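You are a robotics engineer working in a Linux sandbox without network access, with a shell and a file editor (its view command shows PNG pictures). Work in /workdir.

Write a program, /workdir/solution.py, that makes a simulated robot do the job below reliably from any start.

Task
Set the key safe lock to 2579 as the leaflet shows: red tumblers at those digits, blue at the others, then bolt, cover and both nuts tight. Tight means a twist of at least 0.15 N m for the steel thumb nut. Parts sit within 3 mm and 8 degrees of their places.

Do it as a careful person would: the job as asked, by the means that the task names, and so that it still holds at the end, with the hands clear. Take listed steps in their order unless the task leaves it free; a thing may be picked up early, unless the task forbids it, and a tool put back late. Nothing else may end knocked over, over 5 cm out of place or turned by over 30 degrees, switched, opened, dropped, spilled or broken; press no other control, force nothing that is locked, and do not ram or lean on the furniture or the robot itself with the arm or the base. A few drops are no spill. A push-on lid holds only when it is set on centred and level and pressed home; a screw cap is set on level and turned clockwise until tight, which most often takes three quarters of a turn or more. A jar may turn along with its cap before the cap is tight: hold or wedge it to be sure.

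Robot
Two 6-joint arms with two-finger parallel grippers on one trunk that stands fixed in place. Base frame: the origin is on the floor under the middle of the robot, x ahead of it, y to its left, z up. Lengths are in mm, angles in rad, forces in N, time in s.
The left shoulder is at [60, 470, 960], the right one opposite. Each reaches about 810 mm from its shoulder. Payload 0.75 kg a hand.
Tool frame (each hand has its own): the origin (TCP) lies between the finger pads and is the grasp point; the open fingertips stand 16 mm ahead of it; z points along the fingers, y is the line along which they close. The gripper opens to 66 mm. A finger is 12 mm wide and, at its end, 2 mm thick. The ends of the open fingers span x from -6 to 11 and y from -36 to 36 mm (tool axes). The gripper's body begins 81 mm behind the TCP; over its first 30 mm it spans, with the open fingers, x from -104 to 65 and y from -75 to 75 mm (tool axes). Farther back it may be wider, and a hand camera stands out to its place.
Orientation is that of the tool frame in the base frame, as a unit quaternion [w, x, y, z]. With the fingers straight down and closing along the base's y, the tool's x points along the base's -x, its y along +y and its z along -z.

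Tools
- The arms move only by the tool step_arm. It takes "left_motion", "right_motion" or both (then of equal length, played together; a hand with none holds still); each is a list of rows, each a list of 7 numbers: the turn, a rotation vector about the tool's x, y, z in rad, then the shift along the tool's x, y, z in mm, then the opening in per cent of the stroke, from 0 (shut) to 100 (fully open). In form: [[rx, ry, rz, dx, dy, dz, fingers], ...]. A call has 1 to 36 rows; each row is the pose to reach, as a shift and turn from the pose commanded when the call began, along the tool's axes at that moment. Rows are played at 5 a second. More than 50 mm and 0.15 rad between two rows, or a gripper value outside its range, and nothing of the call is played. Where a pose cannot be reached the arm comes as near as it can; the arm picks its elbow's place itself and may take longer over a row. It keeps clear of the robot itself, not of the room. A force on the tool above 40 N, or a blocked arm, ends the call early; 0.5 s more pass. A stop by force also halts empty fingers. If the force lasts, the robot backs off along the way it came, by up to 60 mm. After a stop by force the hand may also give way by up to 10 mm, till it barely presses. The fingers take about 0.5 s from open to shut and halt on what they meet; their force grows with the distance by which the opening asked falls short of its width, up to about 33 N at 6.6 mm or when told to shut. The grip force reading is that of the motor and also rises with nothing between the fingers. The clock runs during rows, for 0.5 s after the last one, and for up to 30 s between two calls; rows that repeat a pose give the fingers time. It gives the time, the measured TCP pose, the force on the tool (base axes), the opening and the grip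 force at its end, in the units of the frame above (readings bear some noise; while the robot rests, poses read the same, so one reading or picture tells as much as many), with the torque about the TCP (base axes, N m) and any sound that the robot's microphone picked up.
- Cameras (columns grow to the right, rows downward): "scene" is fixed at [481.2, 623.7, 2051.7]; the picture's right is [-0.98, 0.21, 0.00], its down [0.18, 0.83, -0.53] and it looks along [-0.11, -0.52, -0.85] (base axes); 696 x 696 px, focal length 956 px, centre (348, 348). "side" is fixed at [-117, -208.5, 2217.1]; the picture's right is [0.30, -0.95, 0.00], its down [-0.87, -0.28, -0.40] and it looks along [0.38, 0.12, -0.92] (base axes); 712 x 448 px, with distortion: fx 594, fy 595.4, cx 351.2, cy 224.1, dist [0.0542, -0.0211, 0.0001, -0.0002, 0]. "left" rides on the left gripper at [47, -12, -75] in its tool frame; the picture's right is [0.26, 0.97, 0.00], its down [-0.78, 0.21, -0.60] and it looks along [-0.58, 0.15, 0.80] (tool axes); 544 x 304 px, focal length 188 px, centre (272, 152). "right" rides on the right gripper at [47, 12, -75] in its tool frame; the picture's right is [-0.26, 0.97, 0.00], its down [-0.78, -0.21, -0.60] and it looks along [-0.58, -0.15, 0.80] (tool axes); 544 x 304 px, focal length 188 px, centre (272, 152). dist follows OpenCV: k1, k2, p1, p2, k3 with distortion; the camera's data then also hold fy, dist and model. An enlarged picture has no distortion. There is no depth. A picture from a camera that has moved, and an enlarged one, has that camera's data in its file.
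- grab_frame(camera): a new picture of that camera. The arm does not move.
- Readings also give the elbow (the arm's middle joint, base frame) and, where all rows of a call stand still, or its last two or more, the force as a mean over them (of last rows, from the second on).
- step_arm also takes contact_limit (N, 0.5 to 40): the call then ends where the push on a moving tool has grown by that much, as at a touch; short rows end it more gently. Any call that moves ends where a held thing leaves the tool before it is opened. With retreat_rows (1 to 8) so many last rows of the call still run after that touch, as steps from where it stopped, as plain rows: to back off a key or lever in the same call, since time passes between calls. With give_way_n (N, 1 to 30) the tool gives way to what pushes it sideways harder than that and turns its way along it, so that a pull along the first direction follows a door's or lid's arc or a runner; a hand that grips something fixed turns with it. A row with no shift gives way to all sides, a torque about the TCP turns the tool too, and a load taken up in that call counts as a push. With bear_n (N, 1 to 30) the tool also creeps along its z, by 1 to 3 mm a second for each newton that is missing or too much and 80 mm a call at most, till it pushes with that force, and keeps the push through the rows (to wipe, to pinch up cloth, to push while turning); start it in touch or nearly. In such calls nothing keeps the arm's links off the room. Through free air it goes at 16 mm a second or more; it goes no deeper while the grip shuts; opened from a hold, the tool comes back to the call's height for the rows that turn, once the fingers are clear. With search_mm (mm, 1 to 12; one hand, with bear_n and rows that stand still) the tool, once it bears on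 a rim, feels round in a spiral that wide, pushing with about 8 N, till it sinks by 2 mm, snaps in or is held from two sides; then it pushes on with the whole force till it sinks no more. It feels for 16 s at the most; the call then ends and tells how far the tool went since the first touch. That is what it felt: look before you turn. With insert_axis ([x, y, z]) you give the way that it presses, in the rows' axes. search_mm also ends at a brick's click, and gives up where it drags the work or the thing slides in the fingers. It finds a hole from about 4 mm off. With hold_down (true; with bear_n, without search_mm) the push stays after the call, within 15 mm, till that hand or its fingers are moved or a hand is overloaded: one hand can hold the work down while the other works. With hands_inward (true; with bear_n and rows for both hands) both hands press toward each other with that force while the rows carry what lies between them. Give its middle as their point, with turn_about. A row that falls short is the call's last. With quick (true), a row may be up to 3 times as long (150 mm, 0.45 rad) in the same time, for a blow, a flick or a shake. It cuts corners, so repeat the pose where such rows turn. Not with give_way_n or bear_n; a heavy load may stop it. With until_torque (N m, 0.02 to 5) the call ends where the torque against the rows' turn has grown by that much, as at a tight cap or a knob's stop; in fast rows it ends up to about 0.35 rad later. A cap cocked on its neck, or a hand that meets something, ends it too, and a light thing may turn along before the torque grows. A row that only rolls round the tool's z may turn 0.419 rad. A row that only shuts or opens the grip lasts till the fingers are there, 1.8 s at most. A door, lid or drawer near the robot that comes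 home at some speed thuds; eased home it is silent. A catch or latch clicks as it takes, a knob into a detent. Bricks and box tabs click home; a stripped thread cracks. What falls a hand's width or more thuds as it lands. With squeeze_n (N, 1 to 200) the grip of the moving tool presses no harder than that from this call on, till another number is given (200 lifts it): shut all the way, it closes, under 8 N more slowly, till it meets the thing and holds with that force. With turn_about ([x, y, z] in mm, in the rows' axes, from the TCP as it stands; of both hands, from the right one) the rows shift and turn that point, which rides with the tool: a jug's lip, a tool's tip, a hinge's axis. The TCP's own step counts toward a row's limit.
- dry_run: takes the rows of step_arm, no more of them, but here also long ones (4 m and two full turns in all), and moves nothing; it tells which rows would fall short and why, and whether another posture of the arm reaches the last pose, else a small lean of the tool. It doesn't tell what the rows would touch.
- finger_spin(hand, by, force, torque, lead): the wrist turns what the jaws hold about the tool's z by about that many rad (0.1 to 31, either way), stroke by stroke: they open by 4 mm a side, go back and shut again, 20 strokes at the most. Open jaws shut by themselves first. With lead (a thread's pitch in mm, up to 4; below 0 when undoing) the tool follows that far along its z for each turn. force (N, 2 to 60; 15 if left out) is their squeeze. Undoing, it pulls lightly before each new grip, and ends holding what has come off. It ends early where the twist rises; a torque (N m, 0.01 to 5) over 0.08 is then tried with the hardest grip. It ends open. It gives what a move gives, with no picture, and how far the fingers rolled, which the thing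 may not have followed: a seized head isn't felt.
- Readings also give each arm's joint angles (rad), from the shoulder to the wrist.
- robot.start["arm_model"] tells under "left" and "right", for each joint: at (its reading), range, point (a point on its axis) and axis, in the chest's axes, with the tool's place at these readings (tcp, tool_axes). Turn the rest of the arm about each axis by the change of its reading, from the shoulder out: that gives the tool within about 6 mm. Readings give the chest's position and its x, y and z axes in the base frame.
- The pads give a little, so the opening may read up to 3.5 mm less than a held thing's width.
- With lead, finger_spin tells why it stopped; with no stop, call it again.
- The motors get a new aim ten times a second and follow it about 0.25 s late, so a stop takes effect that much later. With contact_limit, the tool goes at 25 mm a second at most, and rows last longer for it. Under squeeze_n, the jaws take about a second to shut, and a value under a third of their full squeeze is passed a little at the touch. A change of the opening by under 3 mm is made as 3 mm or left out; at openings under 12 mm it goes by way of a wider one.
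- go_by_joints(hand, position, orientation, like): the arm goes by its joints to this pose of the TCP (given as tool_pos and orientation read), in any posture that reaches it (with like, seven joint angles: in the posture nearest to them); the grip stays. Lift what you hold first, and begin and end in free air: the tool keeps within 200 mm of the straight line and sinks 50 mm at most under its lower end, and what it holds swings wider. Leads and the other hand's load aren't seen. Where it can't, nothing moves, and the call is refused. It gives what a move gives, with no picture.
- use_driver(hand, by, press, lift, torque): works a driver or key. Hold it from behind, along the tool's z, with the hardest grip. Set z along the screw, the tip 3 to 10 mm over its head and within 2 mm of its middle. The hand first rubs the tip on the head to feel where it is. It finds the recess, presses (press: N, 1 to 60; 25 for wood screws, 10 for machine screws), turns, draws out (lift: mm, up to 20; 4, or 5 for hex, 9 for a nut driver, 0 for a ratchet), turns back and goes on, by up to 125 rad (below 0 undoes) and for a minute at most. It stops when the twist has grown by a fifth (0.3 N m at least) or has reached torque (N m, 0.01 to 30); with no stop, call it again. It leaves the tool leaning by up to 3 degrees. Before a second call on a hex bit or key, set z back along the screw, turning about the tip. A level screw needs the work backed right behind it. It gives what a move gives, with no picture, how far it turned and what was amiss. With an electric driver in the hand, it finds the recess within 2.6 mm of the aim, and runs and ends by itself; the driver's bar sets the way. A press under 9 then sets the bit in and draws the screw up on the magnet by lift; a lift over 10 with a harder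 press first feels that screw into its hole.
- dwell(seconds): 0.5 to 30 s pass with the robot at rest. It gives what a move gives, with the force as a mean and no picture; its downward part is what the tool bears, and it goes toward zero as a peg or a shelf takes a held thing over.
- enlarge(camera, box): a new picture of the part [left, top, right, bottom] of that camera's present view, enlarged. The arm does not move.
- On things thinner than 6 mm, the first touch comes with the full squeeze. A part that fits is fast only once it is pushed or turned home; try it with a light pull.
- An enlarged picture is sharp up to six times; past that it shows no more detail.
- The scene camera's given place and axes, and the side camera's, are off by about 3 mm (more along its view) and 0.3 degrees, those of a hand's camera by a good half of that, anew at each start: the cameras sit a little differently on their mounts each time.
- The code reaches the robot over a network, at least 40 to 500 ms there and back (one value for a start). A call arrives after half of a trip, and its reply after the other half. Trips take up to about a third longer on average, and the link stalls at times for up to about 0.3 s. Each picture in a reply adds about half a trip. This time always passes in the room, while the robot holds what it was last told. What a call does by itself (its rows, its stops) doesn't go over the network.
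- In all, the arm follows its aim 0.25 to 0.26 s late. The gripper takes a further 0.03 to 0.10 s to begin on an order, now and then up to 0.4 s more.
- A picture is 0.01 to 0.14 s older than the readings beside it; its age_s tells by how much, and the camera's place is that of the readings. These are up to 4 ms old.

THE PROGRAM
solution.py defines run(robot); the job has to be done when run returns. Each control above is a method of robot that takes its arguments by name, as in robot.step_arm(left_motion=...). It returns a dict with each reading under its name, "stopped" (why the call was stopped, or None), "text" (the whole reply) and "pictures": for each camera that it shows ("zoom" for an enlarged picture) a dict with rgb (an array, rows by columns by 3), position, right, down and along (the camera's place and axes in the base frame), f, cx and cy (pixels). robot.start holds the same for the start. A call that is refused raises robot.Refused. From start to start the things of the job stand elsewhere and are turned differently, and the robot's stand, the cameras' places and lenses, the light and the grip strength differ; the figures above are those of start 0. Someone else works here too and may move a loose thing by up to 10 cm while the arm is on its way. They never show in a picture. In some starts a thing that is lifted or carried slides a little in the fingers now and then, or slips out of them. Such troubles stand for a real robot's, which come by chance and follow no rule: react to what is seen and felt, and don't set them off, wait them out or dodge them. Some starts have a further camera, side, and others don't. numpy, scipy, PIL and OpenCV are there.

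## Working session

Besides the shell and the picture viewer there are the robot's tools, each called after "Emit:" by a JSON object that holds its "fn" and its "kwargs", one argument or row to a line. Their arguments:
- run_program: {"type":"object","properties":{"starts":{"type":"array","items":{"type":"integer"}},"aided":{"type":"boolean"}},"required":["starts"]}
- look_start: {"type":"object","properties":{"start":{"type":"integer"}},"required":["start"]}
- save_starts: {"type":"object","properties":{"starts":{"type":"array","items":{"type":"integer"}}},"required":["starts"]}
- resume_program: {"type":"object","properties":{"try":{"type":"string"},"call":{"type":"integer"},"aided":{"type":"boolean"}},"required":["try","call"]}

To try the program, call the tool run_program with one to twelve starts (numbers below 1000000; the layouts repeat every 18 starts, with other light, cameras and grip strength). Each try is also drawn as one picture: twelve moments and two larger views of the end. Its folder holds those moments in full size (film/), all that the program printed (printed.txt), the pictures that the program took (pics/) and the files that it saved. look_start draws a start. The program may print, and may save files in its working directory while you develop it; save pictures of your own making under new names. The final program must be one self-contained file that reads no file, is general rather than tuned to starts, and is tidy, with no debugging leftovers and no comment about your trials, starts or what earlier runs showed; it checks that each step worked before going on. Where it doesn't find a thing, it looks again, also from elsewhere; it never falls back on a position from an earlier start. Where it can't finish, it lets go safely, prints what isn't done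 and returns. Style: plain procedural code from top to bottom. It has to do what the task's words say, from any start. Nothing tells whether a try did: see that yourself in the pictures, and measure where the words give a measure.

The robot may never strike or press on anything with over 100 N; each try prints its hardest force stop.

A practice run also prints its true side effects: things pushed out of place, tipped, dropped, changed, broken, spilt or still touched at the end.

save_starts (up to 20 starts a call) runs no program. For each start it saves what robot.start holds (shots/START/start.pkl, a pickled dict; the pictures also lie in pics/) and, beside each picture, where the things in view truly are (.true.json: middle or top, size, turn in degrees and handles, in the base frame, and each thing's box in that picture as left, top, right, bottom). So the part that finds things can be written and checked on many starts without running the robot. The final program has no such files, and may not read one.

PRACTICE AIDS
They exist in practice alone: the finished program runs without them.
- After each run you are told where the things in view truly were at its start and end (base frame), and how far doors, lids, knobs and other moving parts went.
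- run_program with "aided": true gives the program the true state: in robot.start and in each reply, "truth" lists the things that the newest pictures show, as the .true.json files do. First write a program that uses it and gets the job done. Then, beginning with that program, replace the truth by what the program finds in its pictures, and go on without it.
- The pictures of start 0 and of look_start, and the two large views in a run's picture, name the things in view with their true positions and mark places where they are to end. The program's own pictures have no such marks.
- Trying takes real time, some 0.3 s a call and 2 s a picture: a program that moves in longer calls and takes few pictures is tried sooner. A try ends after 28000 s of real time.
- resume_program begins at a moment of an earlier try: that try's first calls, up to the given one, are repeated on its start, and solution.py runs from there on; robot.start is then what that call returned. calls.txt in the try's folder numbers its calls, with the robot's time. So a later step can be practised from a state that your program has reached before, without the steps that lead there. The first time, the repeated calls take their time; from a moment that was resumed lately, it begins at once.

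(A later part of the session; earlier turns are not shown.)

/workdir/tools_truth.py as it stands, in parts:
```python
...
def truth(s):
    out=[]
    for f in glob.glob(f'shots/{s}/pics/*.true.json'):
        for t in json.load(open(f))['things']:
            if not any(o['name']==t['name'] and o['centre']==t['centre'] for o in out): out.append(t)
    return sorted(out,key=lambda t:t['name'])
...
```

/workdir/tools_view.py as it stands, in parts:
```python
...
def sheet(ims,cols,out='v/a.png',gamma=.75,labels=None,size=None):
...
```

```bash
cd /workdir; cat exp/collect.py; cat exp/vis.py; cat tools_view.py; cat tools_truth.py
```

```text
import pickle
LOG=[]
def shoot(cam,box=None,tag=''):
    if box is None: r=cell.robot.grab_frame(camera=cam); p=r['pictures'][cam]
    else: r=cell.robot.enlarge(camera=cam,box=[float(b) for b in box]); p=r['pictures']['zoom']
    a=cell.arms.get(cam)
    q=dict(p); q['rgb']=cv2.imencode('.png',p['rgb'])[1]
    LOG.append(dict(tag=tag,cam=cam,pic=q,truth=r.get('truth'),joints=a and a.joints.copy(),aim=a and a.aim.copy(),opening=a and a.opening))
    return p
def uv_of(T,f,c,pts):
    d=mapped(inverse(T),pts); return d[:,:2]/np.maximum(d[:,2:],1)*f+c
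def zoom_hand(h,pts,margin,tag):
    uv=uv_of(tool_now(h)@camera_mount(h),187.6,[272,152],pts)
    lo=np.clip(uv.min(0)-margin,0,[500,270]); hi=np.clip(uv.max(0)+margin,[40,30],[544,304])
    return shoot(h,[*lo,*hi],tag)
def go(h,q,bodies):
    arm=cell.arms[h]; pts,room=hand_points(66)
    for lift in (0,30,60,100,150):
        W=[arm.aim,q] if lift==0 else [arm.aim,raised(h,arm.aim,lift),raised(h,q,lift),q]
        P=in_steps(h,W)
        if min(clearance(true_tool(h,j),pts,room,bodies) for j in P)>8: break
    else: return False
    play(h,P+[q]*2); return True
def look_pose(h,target,dist,e,bodies,rng,maxtilt=.6,prefer=None):
    pts,room=hand_points(66); e=unit(np.array(e,float))
    for k in range(3000):
        tilt=rng.normal(0,1,2); tilt*=rng.uniform(0,maxtilt+k/3000)/np.linalg.norm(tilt)
        R=turn([*tilt,0])@turn(Z*(rng.uniform(-np.pi,np.pi) if prefer is None else prefer+rng.normal(0,.1+k/1000)))@np.diag([-1.,1,-1])
        T=pose(target-R@(nominal_mount(h)[:3,3]+dist*(1+k/2000)*e),R)
        q=joints_for(h,T)
        if slack(q)>.05 and (R@e)[2]<-.55 and clearance(T,pts,room,bodies)>20: return q
def run(robot):
    cell.robot=robot
    cell.arms={h:SimpleNamespace(errors=np.zeros(21),grip=STROKE) for h in SIDE}
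    note_readings(robot.start)
    for h,a in cell.arms.items(): a.aim=a.joints.copy()
    park={h:joints_as_read(h,pose([270,-500*SIDE[h],1120],np.diag([-1.,1,-1]))) for h in SIDE}
    for h in SIDE: glide(h,park[h])
    p=shoot('scene',tag='scene'); truth=LOG[-1]['truth']
    D=[np.array(t['centre']) for t in truth+robot.start['truth'] if t['name']=='key safe door']
    D=D[0] if D else np.array([373,4,934.]); D[2]=931
    Ts=pose(p['position'],np.column_stack([p['right'],p['down'],p['along']]))
    for dy in (380,190,0,-250):
        uv=uv_of(Ts,p['f'],[p['cx'],p['cy']],D+[20,dy,-12]+CORNERS*[135,120,15]); lo=np.clip(uv.min(0),0,650); hi=np.clip(uv.max(0),46,696)
        shoot('scene',[*lo,*hi],'tile')
    Rl=turn(Y*np.radians(33))
    bodies=[(pose([600,0,900]),np.array([400,1500,55.])),(pose([D[0]+75,D[1]-550,905],Rl)@pose([100,0,160]),np.array([100,800,160.]))]
    rng=np.random.default_rng(int(p['position'][0]*10)%1000+1000)
    for h in SIDE:
        shoot(h,[170,40,374,154],'fingers'); set_fingers(h,24); shoot(h,[215,75,329,139],'fingers'); set_fingers(h,66)
        for k in range(7):
            q=look_pose(h,D,rng.uniform(150,220),[-.45,-.08*SIDE[h],.9],bodies,rng)
            if q is not None and go(h,q,bodies): zoom_hand(h,D+CORNERS*[44,96,0],10,'door')
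        for dy in ((140,330) if h=='left' else (-170,-300)):
            q=look_pose(h,D+[20,dy,-12],270,[-.2,-.05*SIDE[h],.98],bodies,rng,.3,prefer=0)
            if q is not None and go(h,q,bodies):
                shoot(h,tag='survey'); zoom_hand(h,D+[20,dy,-12]+CORNERS*[110,110,0],0,'survey_zoom')
        names=['tumbler']*3 if h=='left' else ['bolt','nut','cover']
        T=sorted(truth,key=lambda t:-t['tilt']+rng.uniform())
        for n in names:
            c=[t for t in T if t['name'].endswith(n)]
            if not c: continue
            t=c[0]; T.remove(t)
            for k in range(2 if t['tilt'] else 1):
                q=look_pose(h,np.array(t['centre']),155 if n!='cover' else 190,[-.35,-.08*SIDE[h],.94],bodies,rng,.5)
                if q is not None and go(h,q,bodies): zoom_hand(h,t['centre']+CORNERS*(12 if n!='cover' else 55),14,'near '+n); LOG[-1]['thing']=t
        go(h,park[h],bodies)
    pickle.dump(LOG,open('log.pkl','wb'))
import cv2
def campose(p): return np.array(p['position'],float),np.stack([p['right'],p['down'],p['along']],1)
def ortho(R): return Rot.from_matrix(R).as_matrix()
def pix(p,X,c,R):
    d=(X-c)@R
    return d[...,:2]/np.maximum(d[...,2:],1)*p['f']+[p['cx'],p['cy']]
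def samp(im,uv):
    uv=(uv-.5).astype(np.float32)
    return cv2.remap(im,uv[...,0],uv[...,1],cv2.INTER_LINEAR,borderMode=cv2.BORDER_REPLICATE)
def rect_pts(cx,cy,z,hx,hy,step):
    P=[];T=[]
    for s in(-1,1):
        for t in np.linspace(-hy+1,hy-1,int(2*hy/step)+2): P.append([cx+s*hx,cy+t,z]);T.append([0,1,0])
        for t in np.linspace(-hx+1,hx-1,int(2*hx/step)+2): P.append([cx+t,cy+s*hy,z]);T.append([1,0,0])
    return np.array(P,float),np.array(T,float)
def door_model():
    L=[rect_pts(0,0,0,41,93,4),rect_pts(0,-79.3,0,15.8,7.8,3)]
    for x in(17,-17):
        for y in(55,33,11,-11,-33): L.append(rect_pts(x,y,0,6.8,4.8,3))
    return np.vstack([l[0] for l in L]),np.vstack([l[1] for l in L])
def normals(p,X,T,c,R):
    uv=pix(p,X,c,R); t=pix(p,X+.1*T,c,R)-uv; t/=np.linalg.norm(t,axis=1,keepdims=True)+1e-9
    return uv,np.stack([-t[:,1],t[:,0]],1)
def coarse(p,X,T,c,R,reach,blur):
    im=cv2.GaussianBlur(np.log(p['rgb'].astype(np.float32)+15),(0,0),.8)
    gx=cv2.Sobel(im,cv2.CV_32F,1,0)/8; gy=cv2.Sobel(im,cv2.CV_32F,0,1)/8
    a=(gx*gx-gy*gy).sum(2); b=(2*gx*gy).sum(2); m=(gx*gx+gy*gy).sum(2)+.04**2
    F=cv2.GaussianBlur(np.dstack([a/m,b/m]),(0,0),blur); H,W=m.shape
    F=cv2.copyMakeBorder(F,reach,reach,reach,reach,cv2.BORDER_CONSTANT,value=0)
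    best=None
    mid=X.mean(0)
    for roll in(-.06,-.03,0,.03,.06):
      for sc in(-.05,0,.05):
        ax=(mid-c)/np.linalg.norm(mid-c)
        R2=rv(ax*roll)@R; c2=c+(mid-c)*sc
        uv,n=normals(p,X,T,c2,R2)
        ok=(uv[:,0]>0)&(uv[:,1]>0)&(uv[:,0]<W)&(uv[:,1]<H)
        S_=np.zeros((2*reach+1,2*reach+1),np.float32)
        for (u,v),(nx,ny) in zip(uv[ok].astype(int),n[ok]):
            S_+=F[v:v+2*reach+1,u:u+2*reach+1]@np.float32([nx*nx-ny*ny,2*nx*ny])
        k=np.unravel_index(S_.argmax(),S_.shape)
        if best is None or S_.max()>best[0]: best=(S_.max(),c2,R2,np.array([k[1],k[0]])-reach,uv[ok])
    s,c2,R2,d,uv=best
    m=uv.mean(0)-[p['cx'],p['cy']]
    a=np.r_[m,p['f']]; b=np.r_[m+d,p['f']]; a/=np.linalg.norm(a); b/=np.linalg.norm(b)
    return c2,R2@rv(np.cross(b,a)),s/len(uv)
def refine(p,X,T,c,R,reaches=(6,4,3,2,2)):
    im=cv2.GaussianBlur(np.log(p['rgb'].astype(np.float32)+15),(0,0),.6); H,W=im.shape[:2]
    for reach in reaches:
        uv,n=normals(p,X,T,c,R)
        ok=(uv[:,0]>4)&(uv[:,1]>4)&(uv[:,0]<W-4)&(uv[:,1]<H-4)
        uv,n,Y=uv[ok],n[ok],X[ok]
        s=np.arange(-reach-1,reach+1.01,.25)
        pr=samp(im,uv[:,None]+n[:,None]*s[None,:,None])
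        g=np.linalg.norm(pr[:,4:]-pr[:,:-4],axis=2); s=s[2:-2]
        pk=(g[:,1:-1]>=g[:,:-2])&(g[:,1:-1]>g[:,2:]); g=g[:,1:-1]*pk; s=s[1:-1]
        k=(np.sqrt(g)*np.exp(-.5*(s/reach*1.5)**2)).argmax(1); gm=g[np.arange(len(k)),k]
        tgt=uv+n*s[k][:,None]; w0=np.clip(gm/.12,0,1)*(gm>.03)
        for it in range(4):
            r=((pix(p,Y,c,R)-tgt)*n).sum(1); J=np.zeros((len(r),6))
            for i in range(3):
                e=np.eye(3)[i]
                J[:,i]=(((pix(p,Y,c+e*.01,R)-tgt)*n).sum(1)-r)/.01
                J[:,3+i]=(((pix(p,Y,c,rv(e*1e-4)@R)-tgt)*n).sum(1)-r)/1e-4
            w=w0/(1+(r/(reach/4))**2)
            Hh=J.T@(J*w[:,None])+np.diag([.01]*3+[100]*3)
            d=-np.linalg.solve(Hh,J.T@(w*r)); c=c+d[:3]; R=rv(d[3:])@R
    return c,R,dict(n=len(r),good=float(((abs(r)<.8)&(w0>.3)).mean()),H=Hh)
import pickle,sys,numpy as np,cv2
from PIL import Image
def sheet(ims,cols,out='v/a.png',gamma=.75,labels=None,size=None):
    if size: ims=[cv2.resize(i,size,interpolation=cv2.INTER_AREA) for i in ims]
    H=max(i.shape[0] for i in ims);W=max(i.shape[1] for i in ims)
    rows=(len(ims)+cols-1)//cols
    c=np.zeros((rows*H,cols*W,3),np.uint8)
    for k,i in enumerate(ims):
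        i=np.ascontiguousarray((255*(i/255.)**gamma).astype(np.uint8))
        if labels: cv2.putText(i,str(labels[k]),(4,16),0,.55,(255,255,0),1,cv2.LINE_AA)
        c[k//cols*H:k//cols*H+i.shape[0],k%cols*W:k%cols*W+i.shape[1]]=i
    Image.fromarray(c).save(out)
def proj(p,X):
    d=np.array(X,float)-p['position']
    return np.stack([p['cx']+p['f']*(d@p['right'])/(d@p['along']),p['cy']+p['f']*(d@p['down'])/(d@p['along'])],-1)
def unproj(p,uv,z):
    uv=np.array(uv,float)
    d=p['along']+((uv[...,:1]-p['cx'])*p['right']+(uv[...,1:]-p['cy'])*p['down'])/p['f']
    return p['position']+d*((z-p['position'][2])/d[...,2:])
def rect(p,c,z,hx,hy,s=8):
    # image: columns = -y, rows = -x
    ys=c[1]+hy-(np.arange(int(2*hy*s))+.5)/s; xs=c[0]+hx-(np.arange(int(2*hx*s))+.5)/s
    X=np.stack(np.broadcast_arrays(xs[:,None],ys[None,:],z),-1)
    uv=(proj(p,X)-.5).astype(np.float32)
    return cv2.remap(p['rgb'],uv[...,0],uv[...,1],cv2.INTER_CUBIC)
import json,glob,sys
def truth(s):
    out=[]
    for f in glob.glob(f'shots/{s}/pics/*.true.json'):
        for t in json.load(open(f))['things']:
            if not any(o['name']==t['name'] and o['centre']==t['centre'] for o in out): out.append(t)
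    return sorted(out,key=lambda t:t['name'])
if __name__=='__main__':
  for s in range(18):
    T=truth(s)
    print(s,len(T),' '.join(f"{''.join(w[0] for w in t['name'].split())}({t['centre'][0]:.0f},{t['centre'][1]:.0f},{t['centre'][2]:.0f};{t['yaw']:.0f}{' T%d'%t['tilt'] if t['tilt'] else ''})" for t in T))
```

```bash
cd /workdir; cat > tools_log.py <<'E'
import pickle,cv2,numpy as np,sys
from tools_view import *
def load(d):
    L=pickle.load(open(f'runs/{d}/log.pkl','rb'))
    for e in L:
        if e['pic']['rgb'].ndim<3: e['pic']['rgb']=cv2.imdecode(e['pic']['rgb'],1)
    return L
if __name__=='__main__':
    L=load(sys.argv[1])
    print([(i,e['tag'],e['cam']) for i,e in enumerate(L)])
    S=[e for e in L if e['cam']=='scene']
    sheet([e['pic']['rgb'] for e in S],3,'v/a.png',labels=[e['tag'] for e in S],size=(600,600))
    for h,o in (('left','b'),('right','c')):
        S=[(i,e) for i,e in enumerate(L) if e['cam']==h]
        sheet([e['pic']['rgb'] for i,e in S],3,f'v/{o}.png',labels=[str(i)+e['tag'] for i,e in S])
E
python tools_log.py 008_start22
```

```text
[(0, 'scene', 'scene'), (1, 'tile', 'scene'), (2, 'tile', 'scene'), (3, 'tile', 'scene'), (4, 'tile', 'scene'), (5, 'fingers', 'left'), (6, 'fingers', 'left'), (7, 'door', 'left'), (8, 'door', 'left'), (9, 'door', 'left'), (10, 'door', 'left'), (11, 'door', 'left'), (12, 'door', 'left'), (13, 'door', 'left'), (14, 'survey', 'left'), (15, 'survey_zoom', 'left'), (16, 'survey', 'left'), (17, 'survey_zoom', 'left'), (18, 'near tumbler', 'left'), (19, 'near tumbler', 'left'), (20, 'near tumbler', 'left'), (21, 'near tumbler', 'left'), (22, 'fingers', 'right'), (23, 'fingers', 'right'), (24, 'door', 'right'), (25, 'door', 'right'), (26, 'door', 'right'), (27, 'door', 'right'), (28, 'door', 'right'), (29,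 'door', 'right'), (30, 'door', 'right'), (31, 'survey', 'right'), (32, 'survey_zoom', 'right'), (33, 'survey', 'right'), (34, 'survey_zoom', 'right'), (35, 'near bolt', 'right'), (36, 'near nut', 'right'), (37, 'near cover', 'right')]
```

View /workdir/v/a.png

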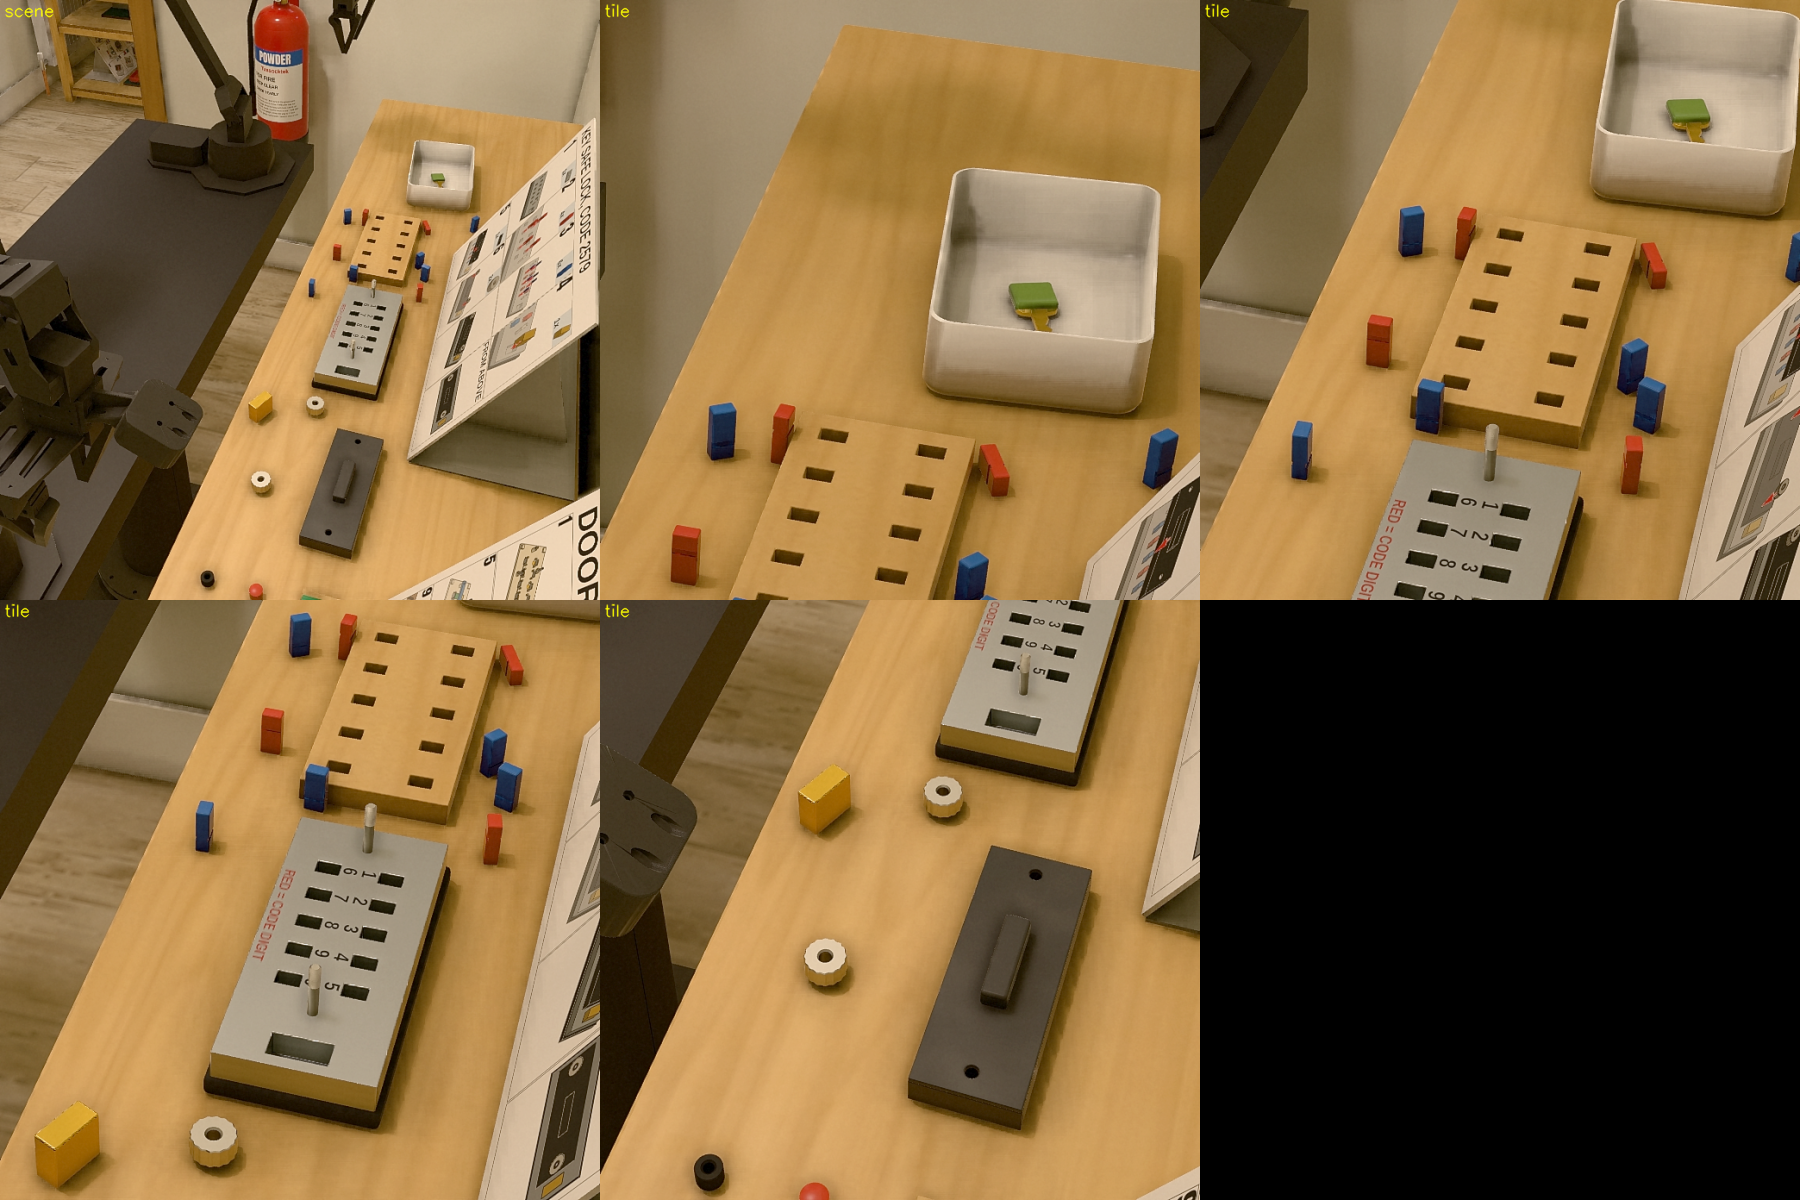

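View /workdir/v/b.png

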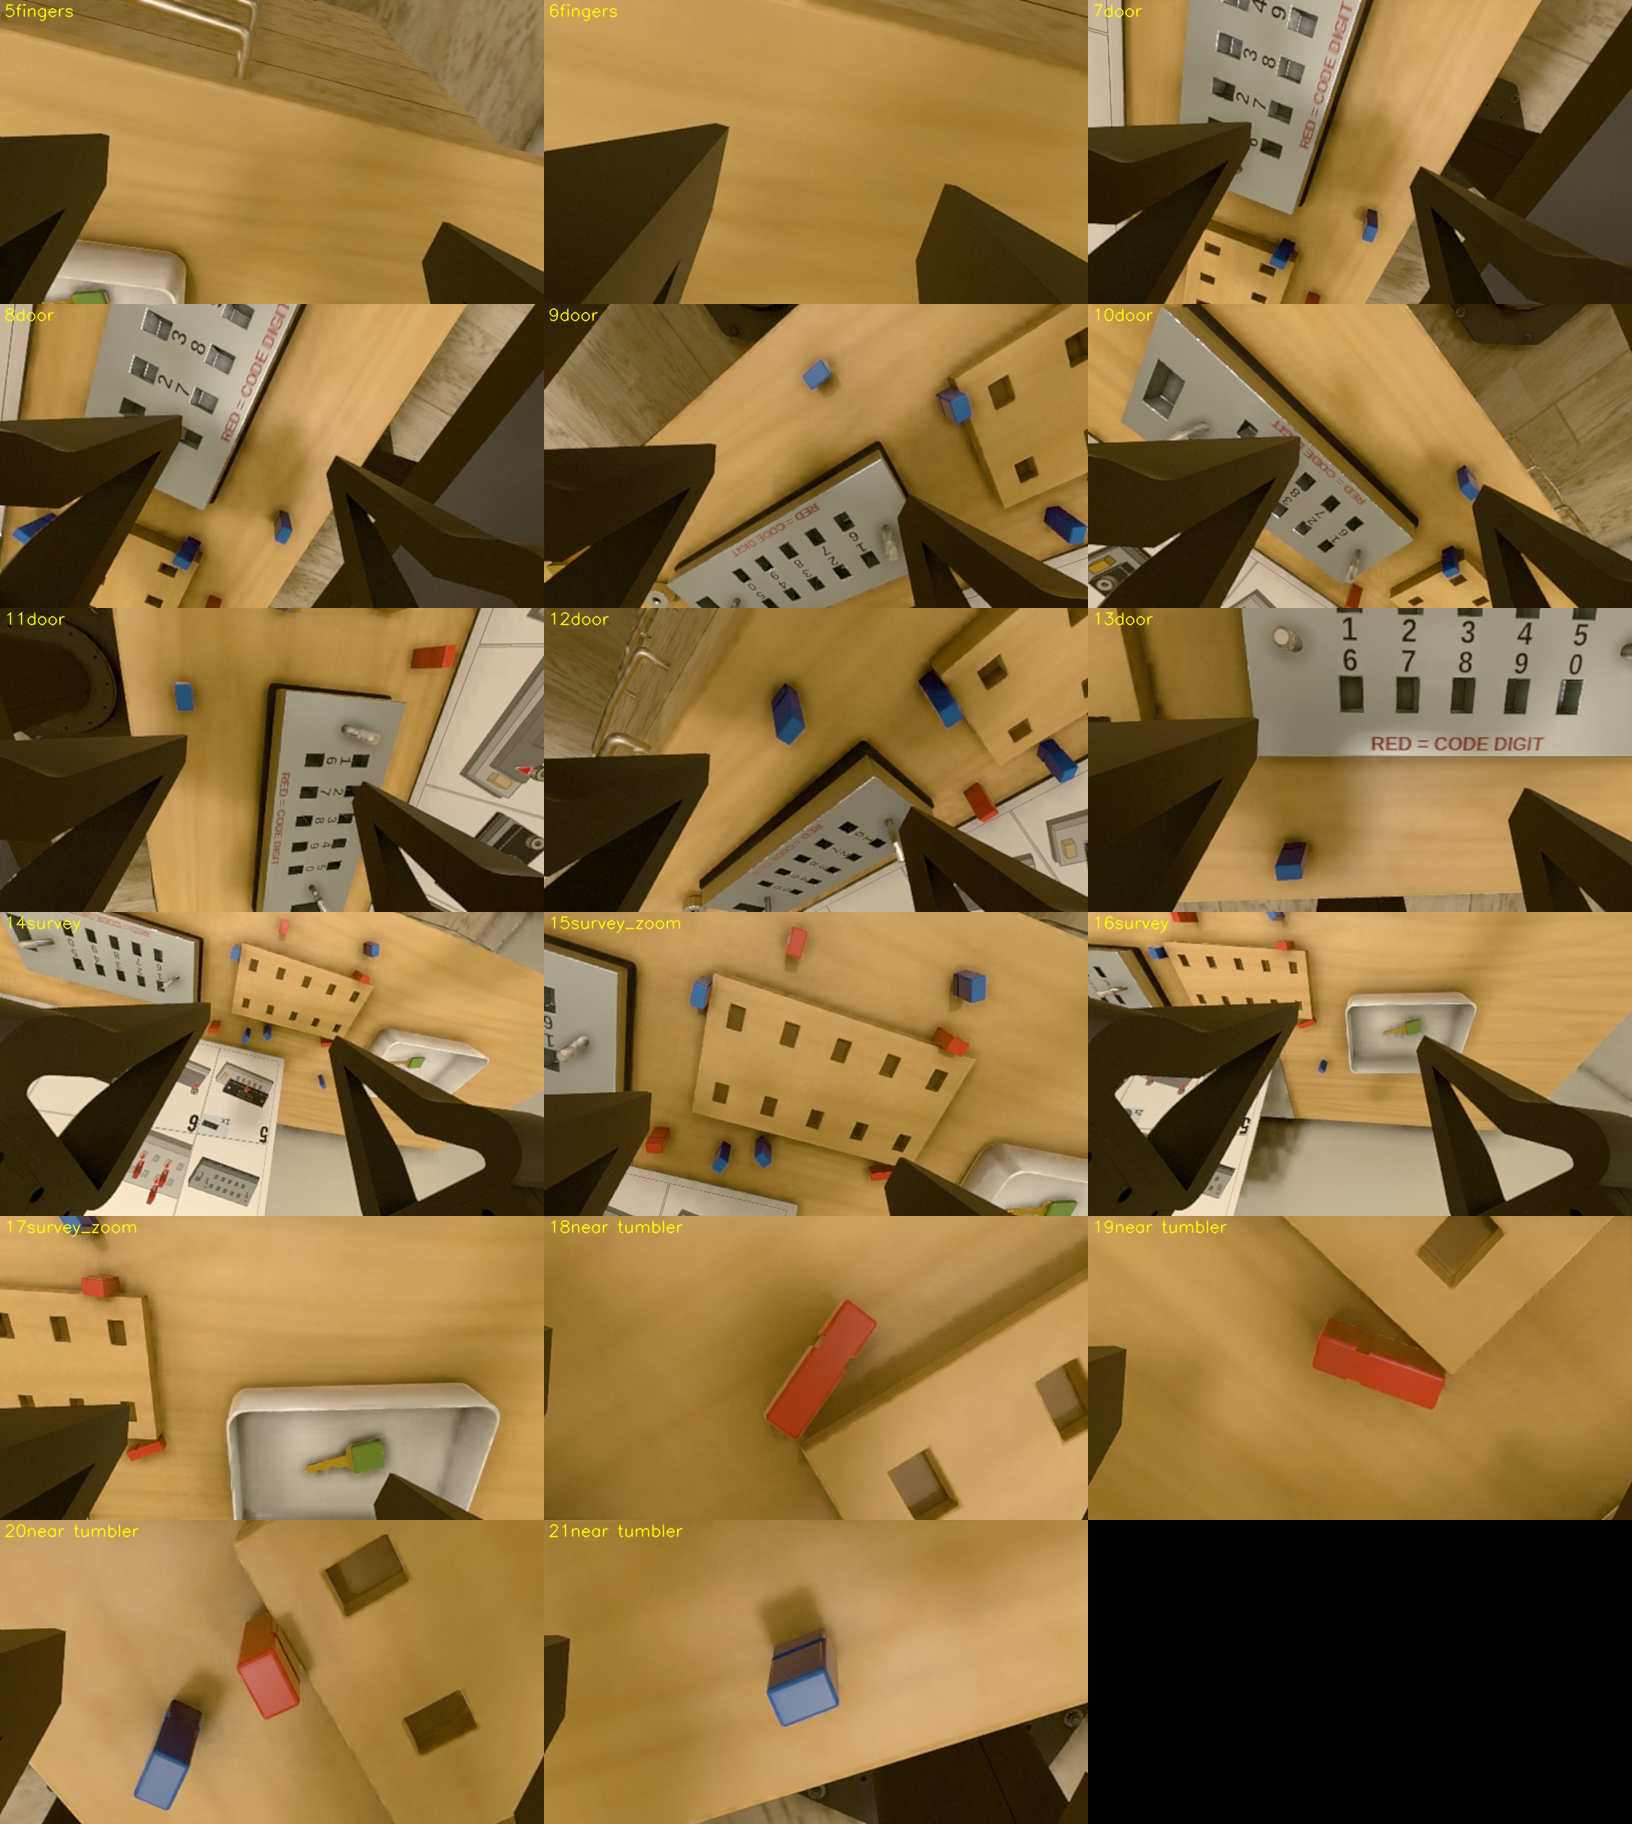

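View /workdir/v/c.png

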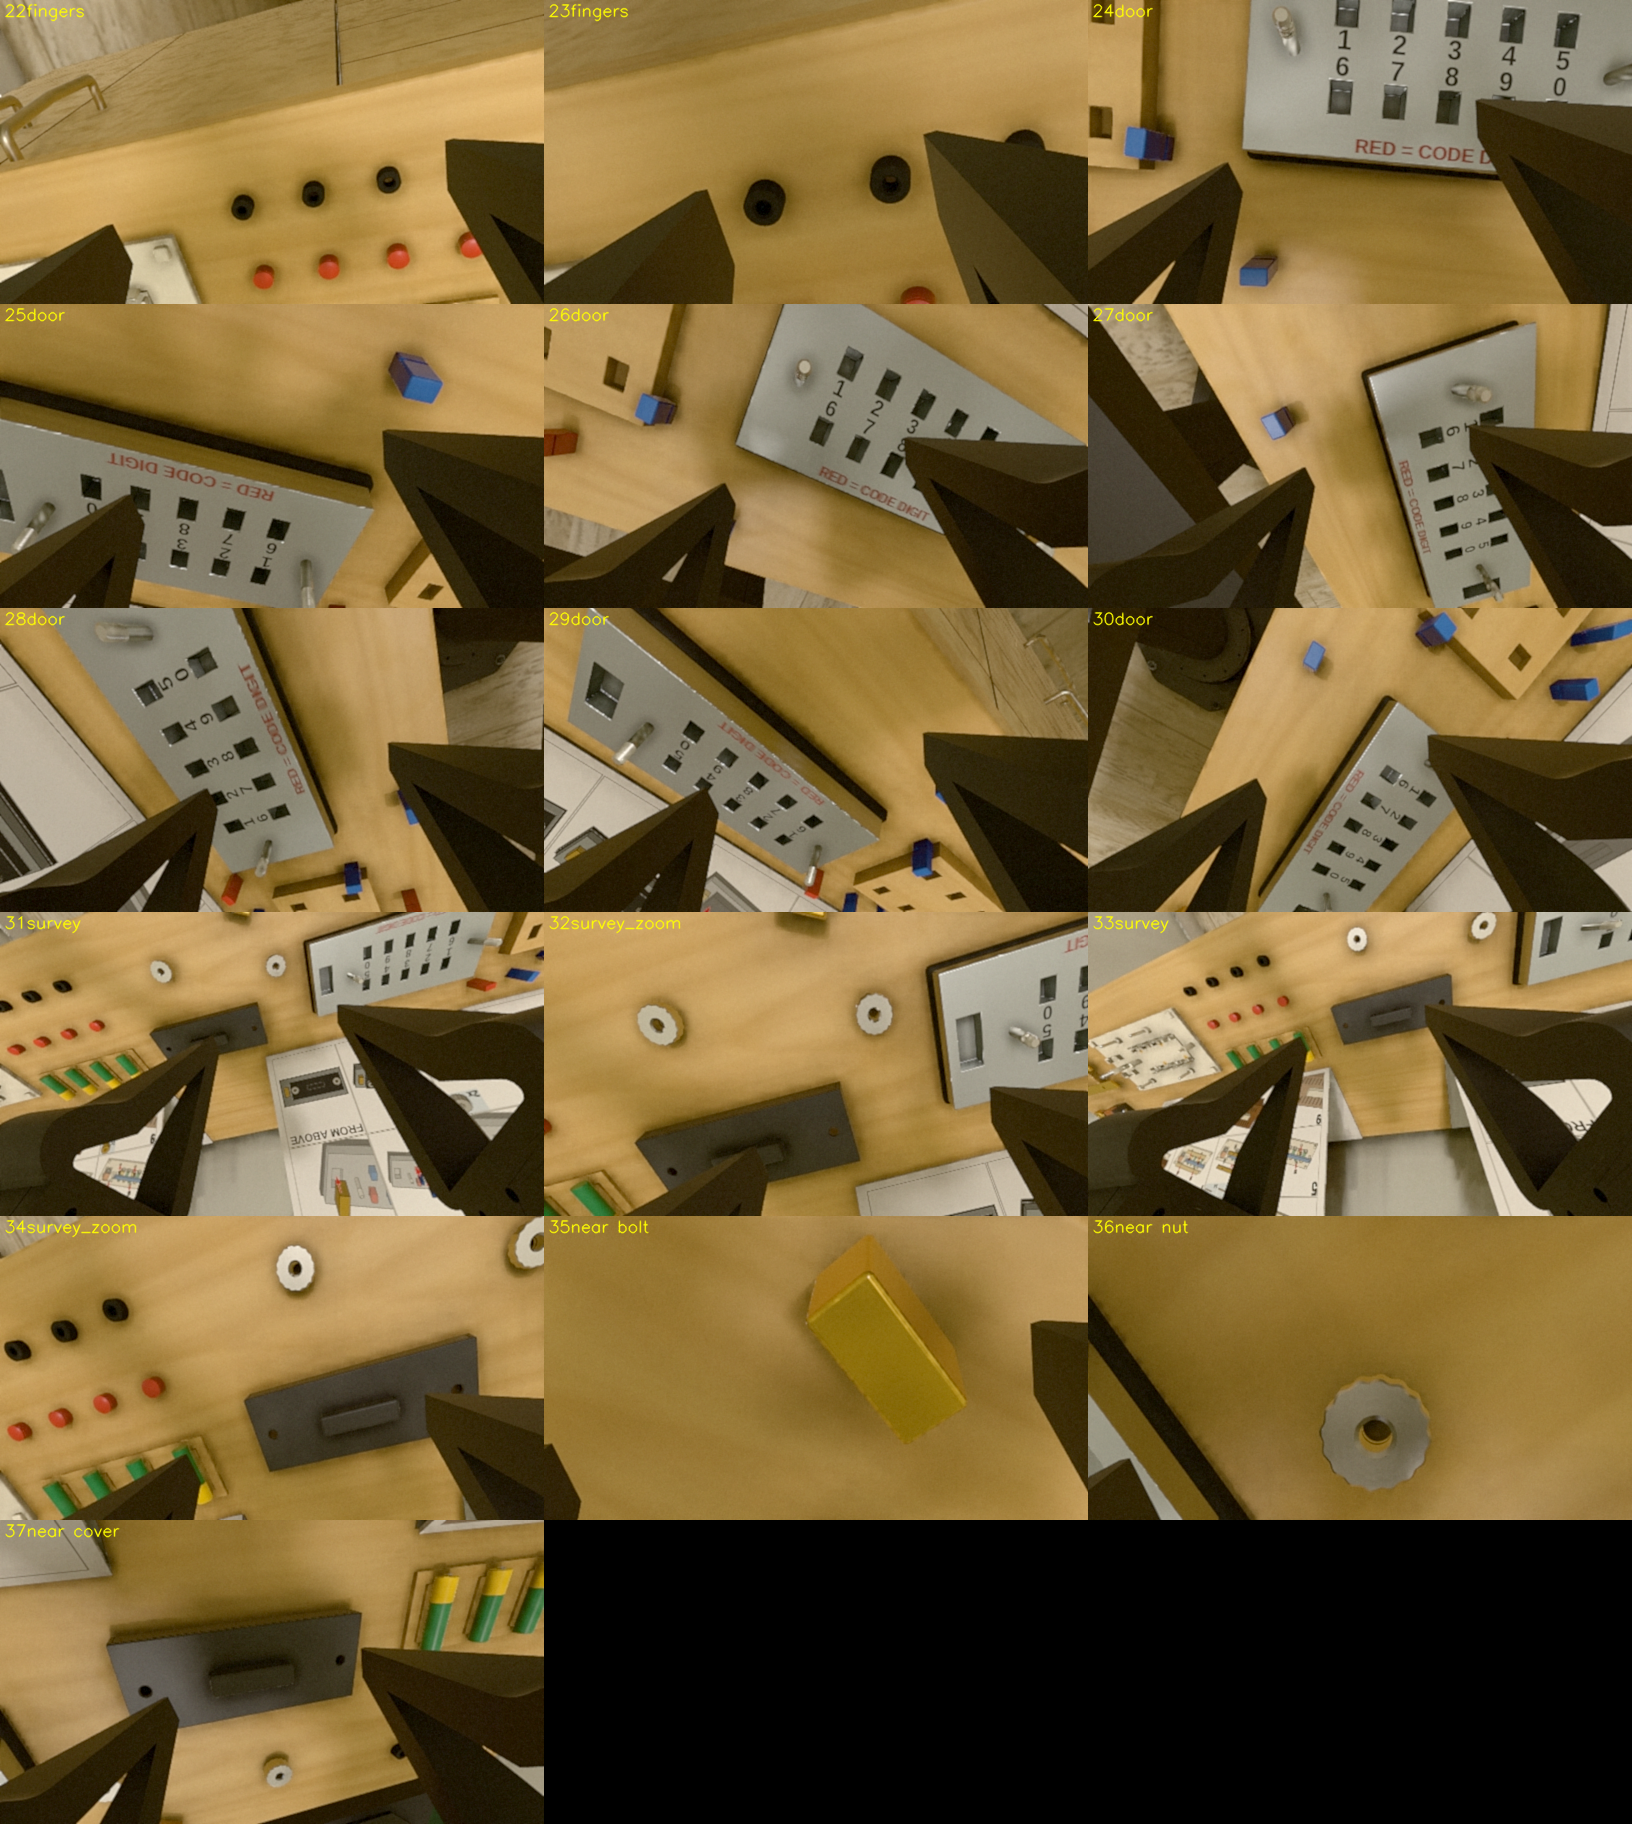

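```bash
cd /workdir; python - <<'E'
from tools_truth import truth
import numpy as np
doors={0:(423,-146),1:(373,-196),2:(373,-96),3:(373,-96),4:(423,-46),5:(473,4),6:(373,-146),7:(373,-146),16:(373,-146),8:(373,4),9:(373,-196),10:(373,-196),11:(373,-196),12:(373,-196),13:(473,-96),14:(423,-146),15:(423,-296),17:(473,-146)}
print(sorted({t['name'] for s in range(18) for t in truth(s)}))
for s in range(18):
    T=truth(s); d=np.array(doors[s])
    out=[]
    for t in T:
        if 'tumbler' in t['name'] and 'block' not in t['name']: continue
        c=np.array(t['centre'][:2])-d
        out.append(f"{t['name'].split()[-1][:5]}({c[0]:.0f},{c[1]:.0f};{t['yaw']:.0f})")
    tt=np.array([t['centre'][:2] for t in T if t['name'].endswith('tumbler')])-d
    print(s,' '.join(out),'tum',len(tt),tt.min(0),tt.max(0))
print({t['name']:t['size'] for t in truth(0)})
E
python - <<'E'
import sys; sys.path.insert(0,'/workdir')
import os; os.chdir('/workdir')
import pickle,glob
from tools_view import *
S=[int(d.split('/')[1]) for d in glob.glob('shots/*/start.pkl')]; S.sort()
ims=[pickle.load(open(f'shots/{s}/start.pkl','rb'))['pictures']['scene']['rgb'] for s in S]
sheet(ims,7,'v/a.png',1,S,(280,280))
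E
```

```text
['black lock cover', 'blue tumbler', 'brass latch bolt', 'key safe door', 'key safe leaflet', 'red tumbler', 'rubber grommet', 'steel thumb nut', 'tumbler block']
0 cover(76,-209;-173) bolt(-71,-196;6) door(0,0;-90) nut(-67,-126;11) nut(-69,-272;-100) block(-10,226;-90) tum 10 [-94. 106.] [165. 337.]
1 cover(-4,-249;-85) bolt(-76,-293;-67) door(0,0;-90) nut(-81,-32;114) nut(-99,-211;-175) block(-10,226;-90) tum 10 [-86. 128.] [176. 353.]
2 cover(79,-290;-16) bolt(-31,-224;-169) door(0,0;-90) nut(-30,-144;-106) nut(-86,-164;6) block(-10,226;-90) tum 10 [-99.  62.] [138. 319.]
3 cover(17,-211;-86) bolt(-75,-267;133) door(0,0;-90) nut(-90,-94;-100) nut(-69,-216;-2) block(-26,253;-85) tum 10 [-99.  65.] [ 51. 319.]
4 cover(36,-243;-91) bolt(-92,-157;-25) door(0,0;-90) nut(-28,-132;19) nut(-57,-260;118) block(-10,226;-90) tum 10 [-94.  85.] [121. 321.]
5 cover(40,-256;99) bolt(-36,-308;38) door(0,0;-90) nut(-37,-253;146) nut(-25,-146;80) block(-10,226;-90) tum 10 [-99.  86.] [ 66. 312.]
6 cover(17,-258;-95) bolt(-59,-265;96) door(0,0;-90) nut(-32,-127;-13) nut(-84,-202;173) block(-10,226;-90) tum 10 [-95. 124.] [ 76. 320.]
7 cover(31,-245;-97) bolt(-49,-217;-21) door(0,0;-90) nut(-84,-34;-33) nut(-82,-131;-44) block(-10,226;-90) tum 10 [-90. 134.] [155. 403.]
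8 cover(25,-239;-108) bolt(-65,-331;158) gromm(-73,-477;-90) nut(-59,-157;-133) nut(-93,-210;-65) block(-10,226;-90) tum 10 [-94. 158.] [133. 385.]
9 cover(-37,-257;-91) bolt(-99,-233;-95) door(0,0;-90) nut(49,-129;5) nut(-25,-137;39) block(-10,226;-90) tum 10 [-99.  87.] [143. 356.]
10 cover(30,-214;-90) bolt(-64,-295;53) door(0,0;-90) leafl(171,12;-90) nut(-86,-163;-73) nut(-49,-252;91) tum 10 [-97. 125.] [120. 339.]
11 cover(34,-254;177) bolt(-23,-168;-80) door(0,0;-90) nut(-94,-129;-145) nut(-88,-182;-126) block(-10,226;-90) tum 10 [-88. -55.] [ 14. 294.]
12 cover(30,-214;-90) bolt(-1,-330;-142) door(0,0;-90) nut(-43,-133;-125) nut(-32,-216;-38) block(-10,226;-90) tum 10 [-116.  109.] [ 89. 337.]
13 cover(5,-205;82) bolt(-76,-346;2) door(0,0;-90) nut(-87,-98;-8) nut(-72,-268;-43) block(-10,226;-90) tum 10 [-109.  119.] [ 73. 315.]
14 cover(32,-223;-88) bolt(-36,-141;144) door(0,0;-90) nut(-82,-43;75) nut(-34,-190;-154) block(-10,226;-90) tum 10 [-104.   19.] [ 91. 354.]
15 cover(50,-249;-85) bolt(-75,-265;21) door(0,0;-90) leafl(200,21;-90) nut(-75,-79;131) nut(-72,-150;-47) tum 10 [-88. 142.] [134. 379.]
16 cover(138,-257;-179) bolt(-17,-312;-94) door(0,0;-90) nut(-76,-153;-122) nut(-57,-265;-161) block(-14,257;-92) tum 10 [-83. 131.] [ 66. 326.]
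17 cover(35,-196;-89) bolt(-17,-311;25) door(0,0;-90) nut(-104,-140;71) nut(-90,-212;11) block(-10,226;-90) tum 10 [-103.   95.] [ 75. 296.]
{'black lock cover': [154.0, 58.0, 30.0], 'blue tumbler': [8.0, 12.0, 28.0], 'brass latch bolt': [14.0, 30.0, 28.0], 'key safe door': [192.0, 88.0, 59.0], 'red tumbler': [8.0, 12.0, 28.0], 'steel thumb nut': [23.0, 22.0, 15.0], 'tumbler block': [170.0, 86.0, 15.0]}
```

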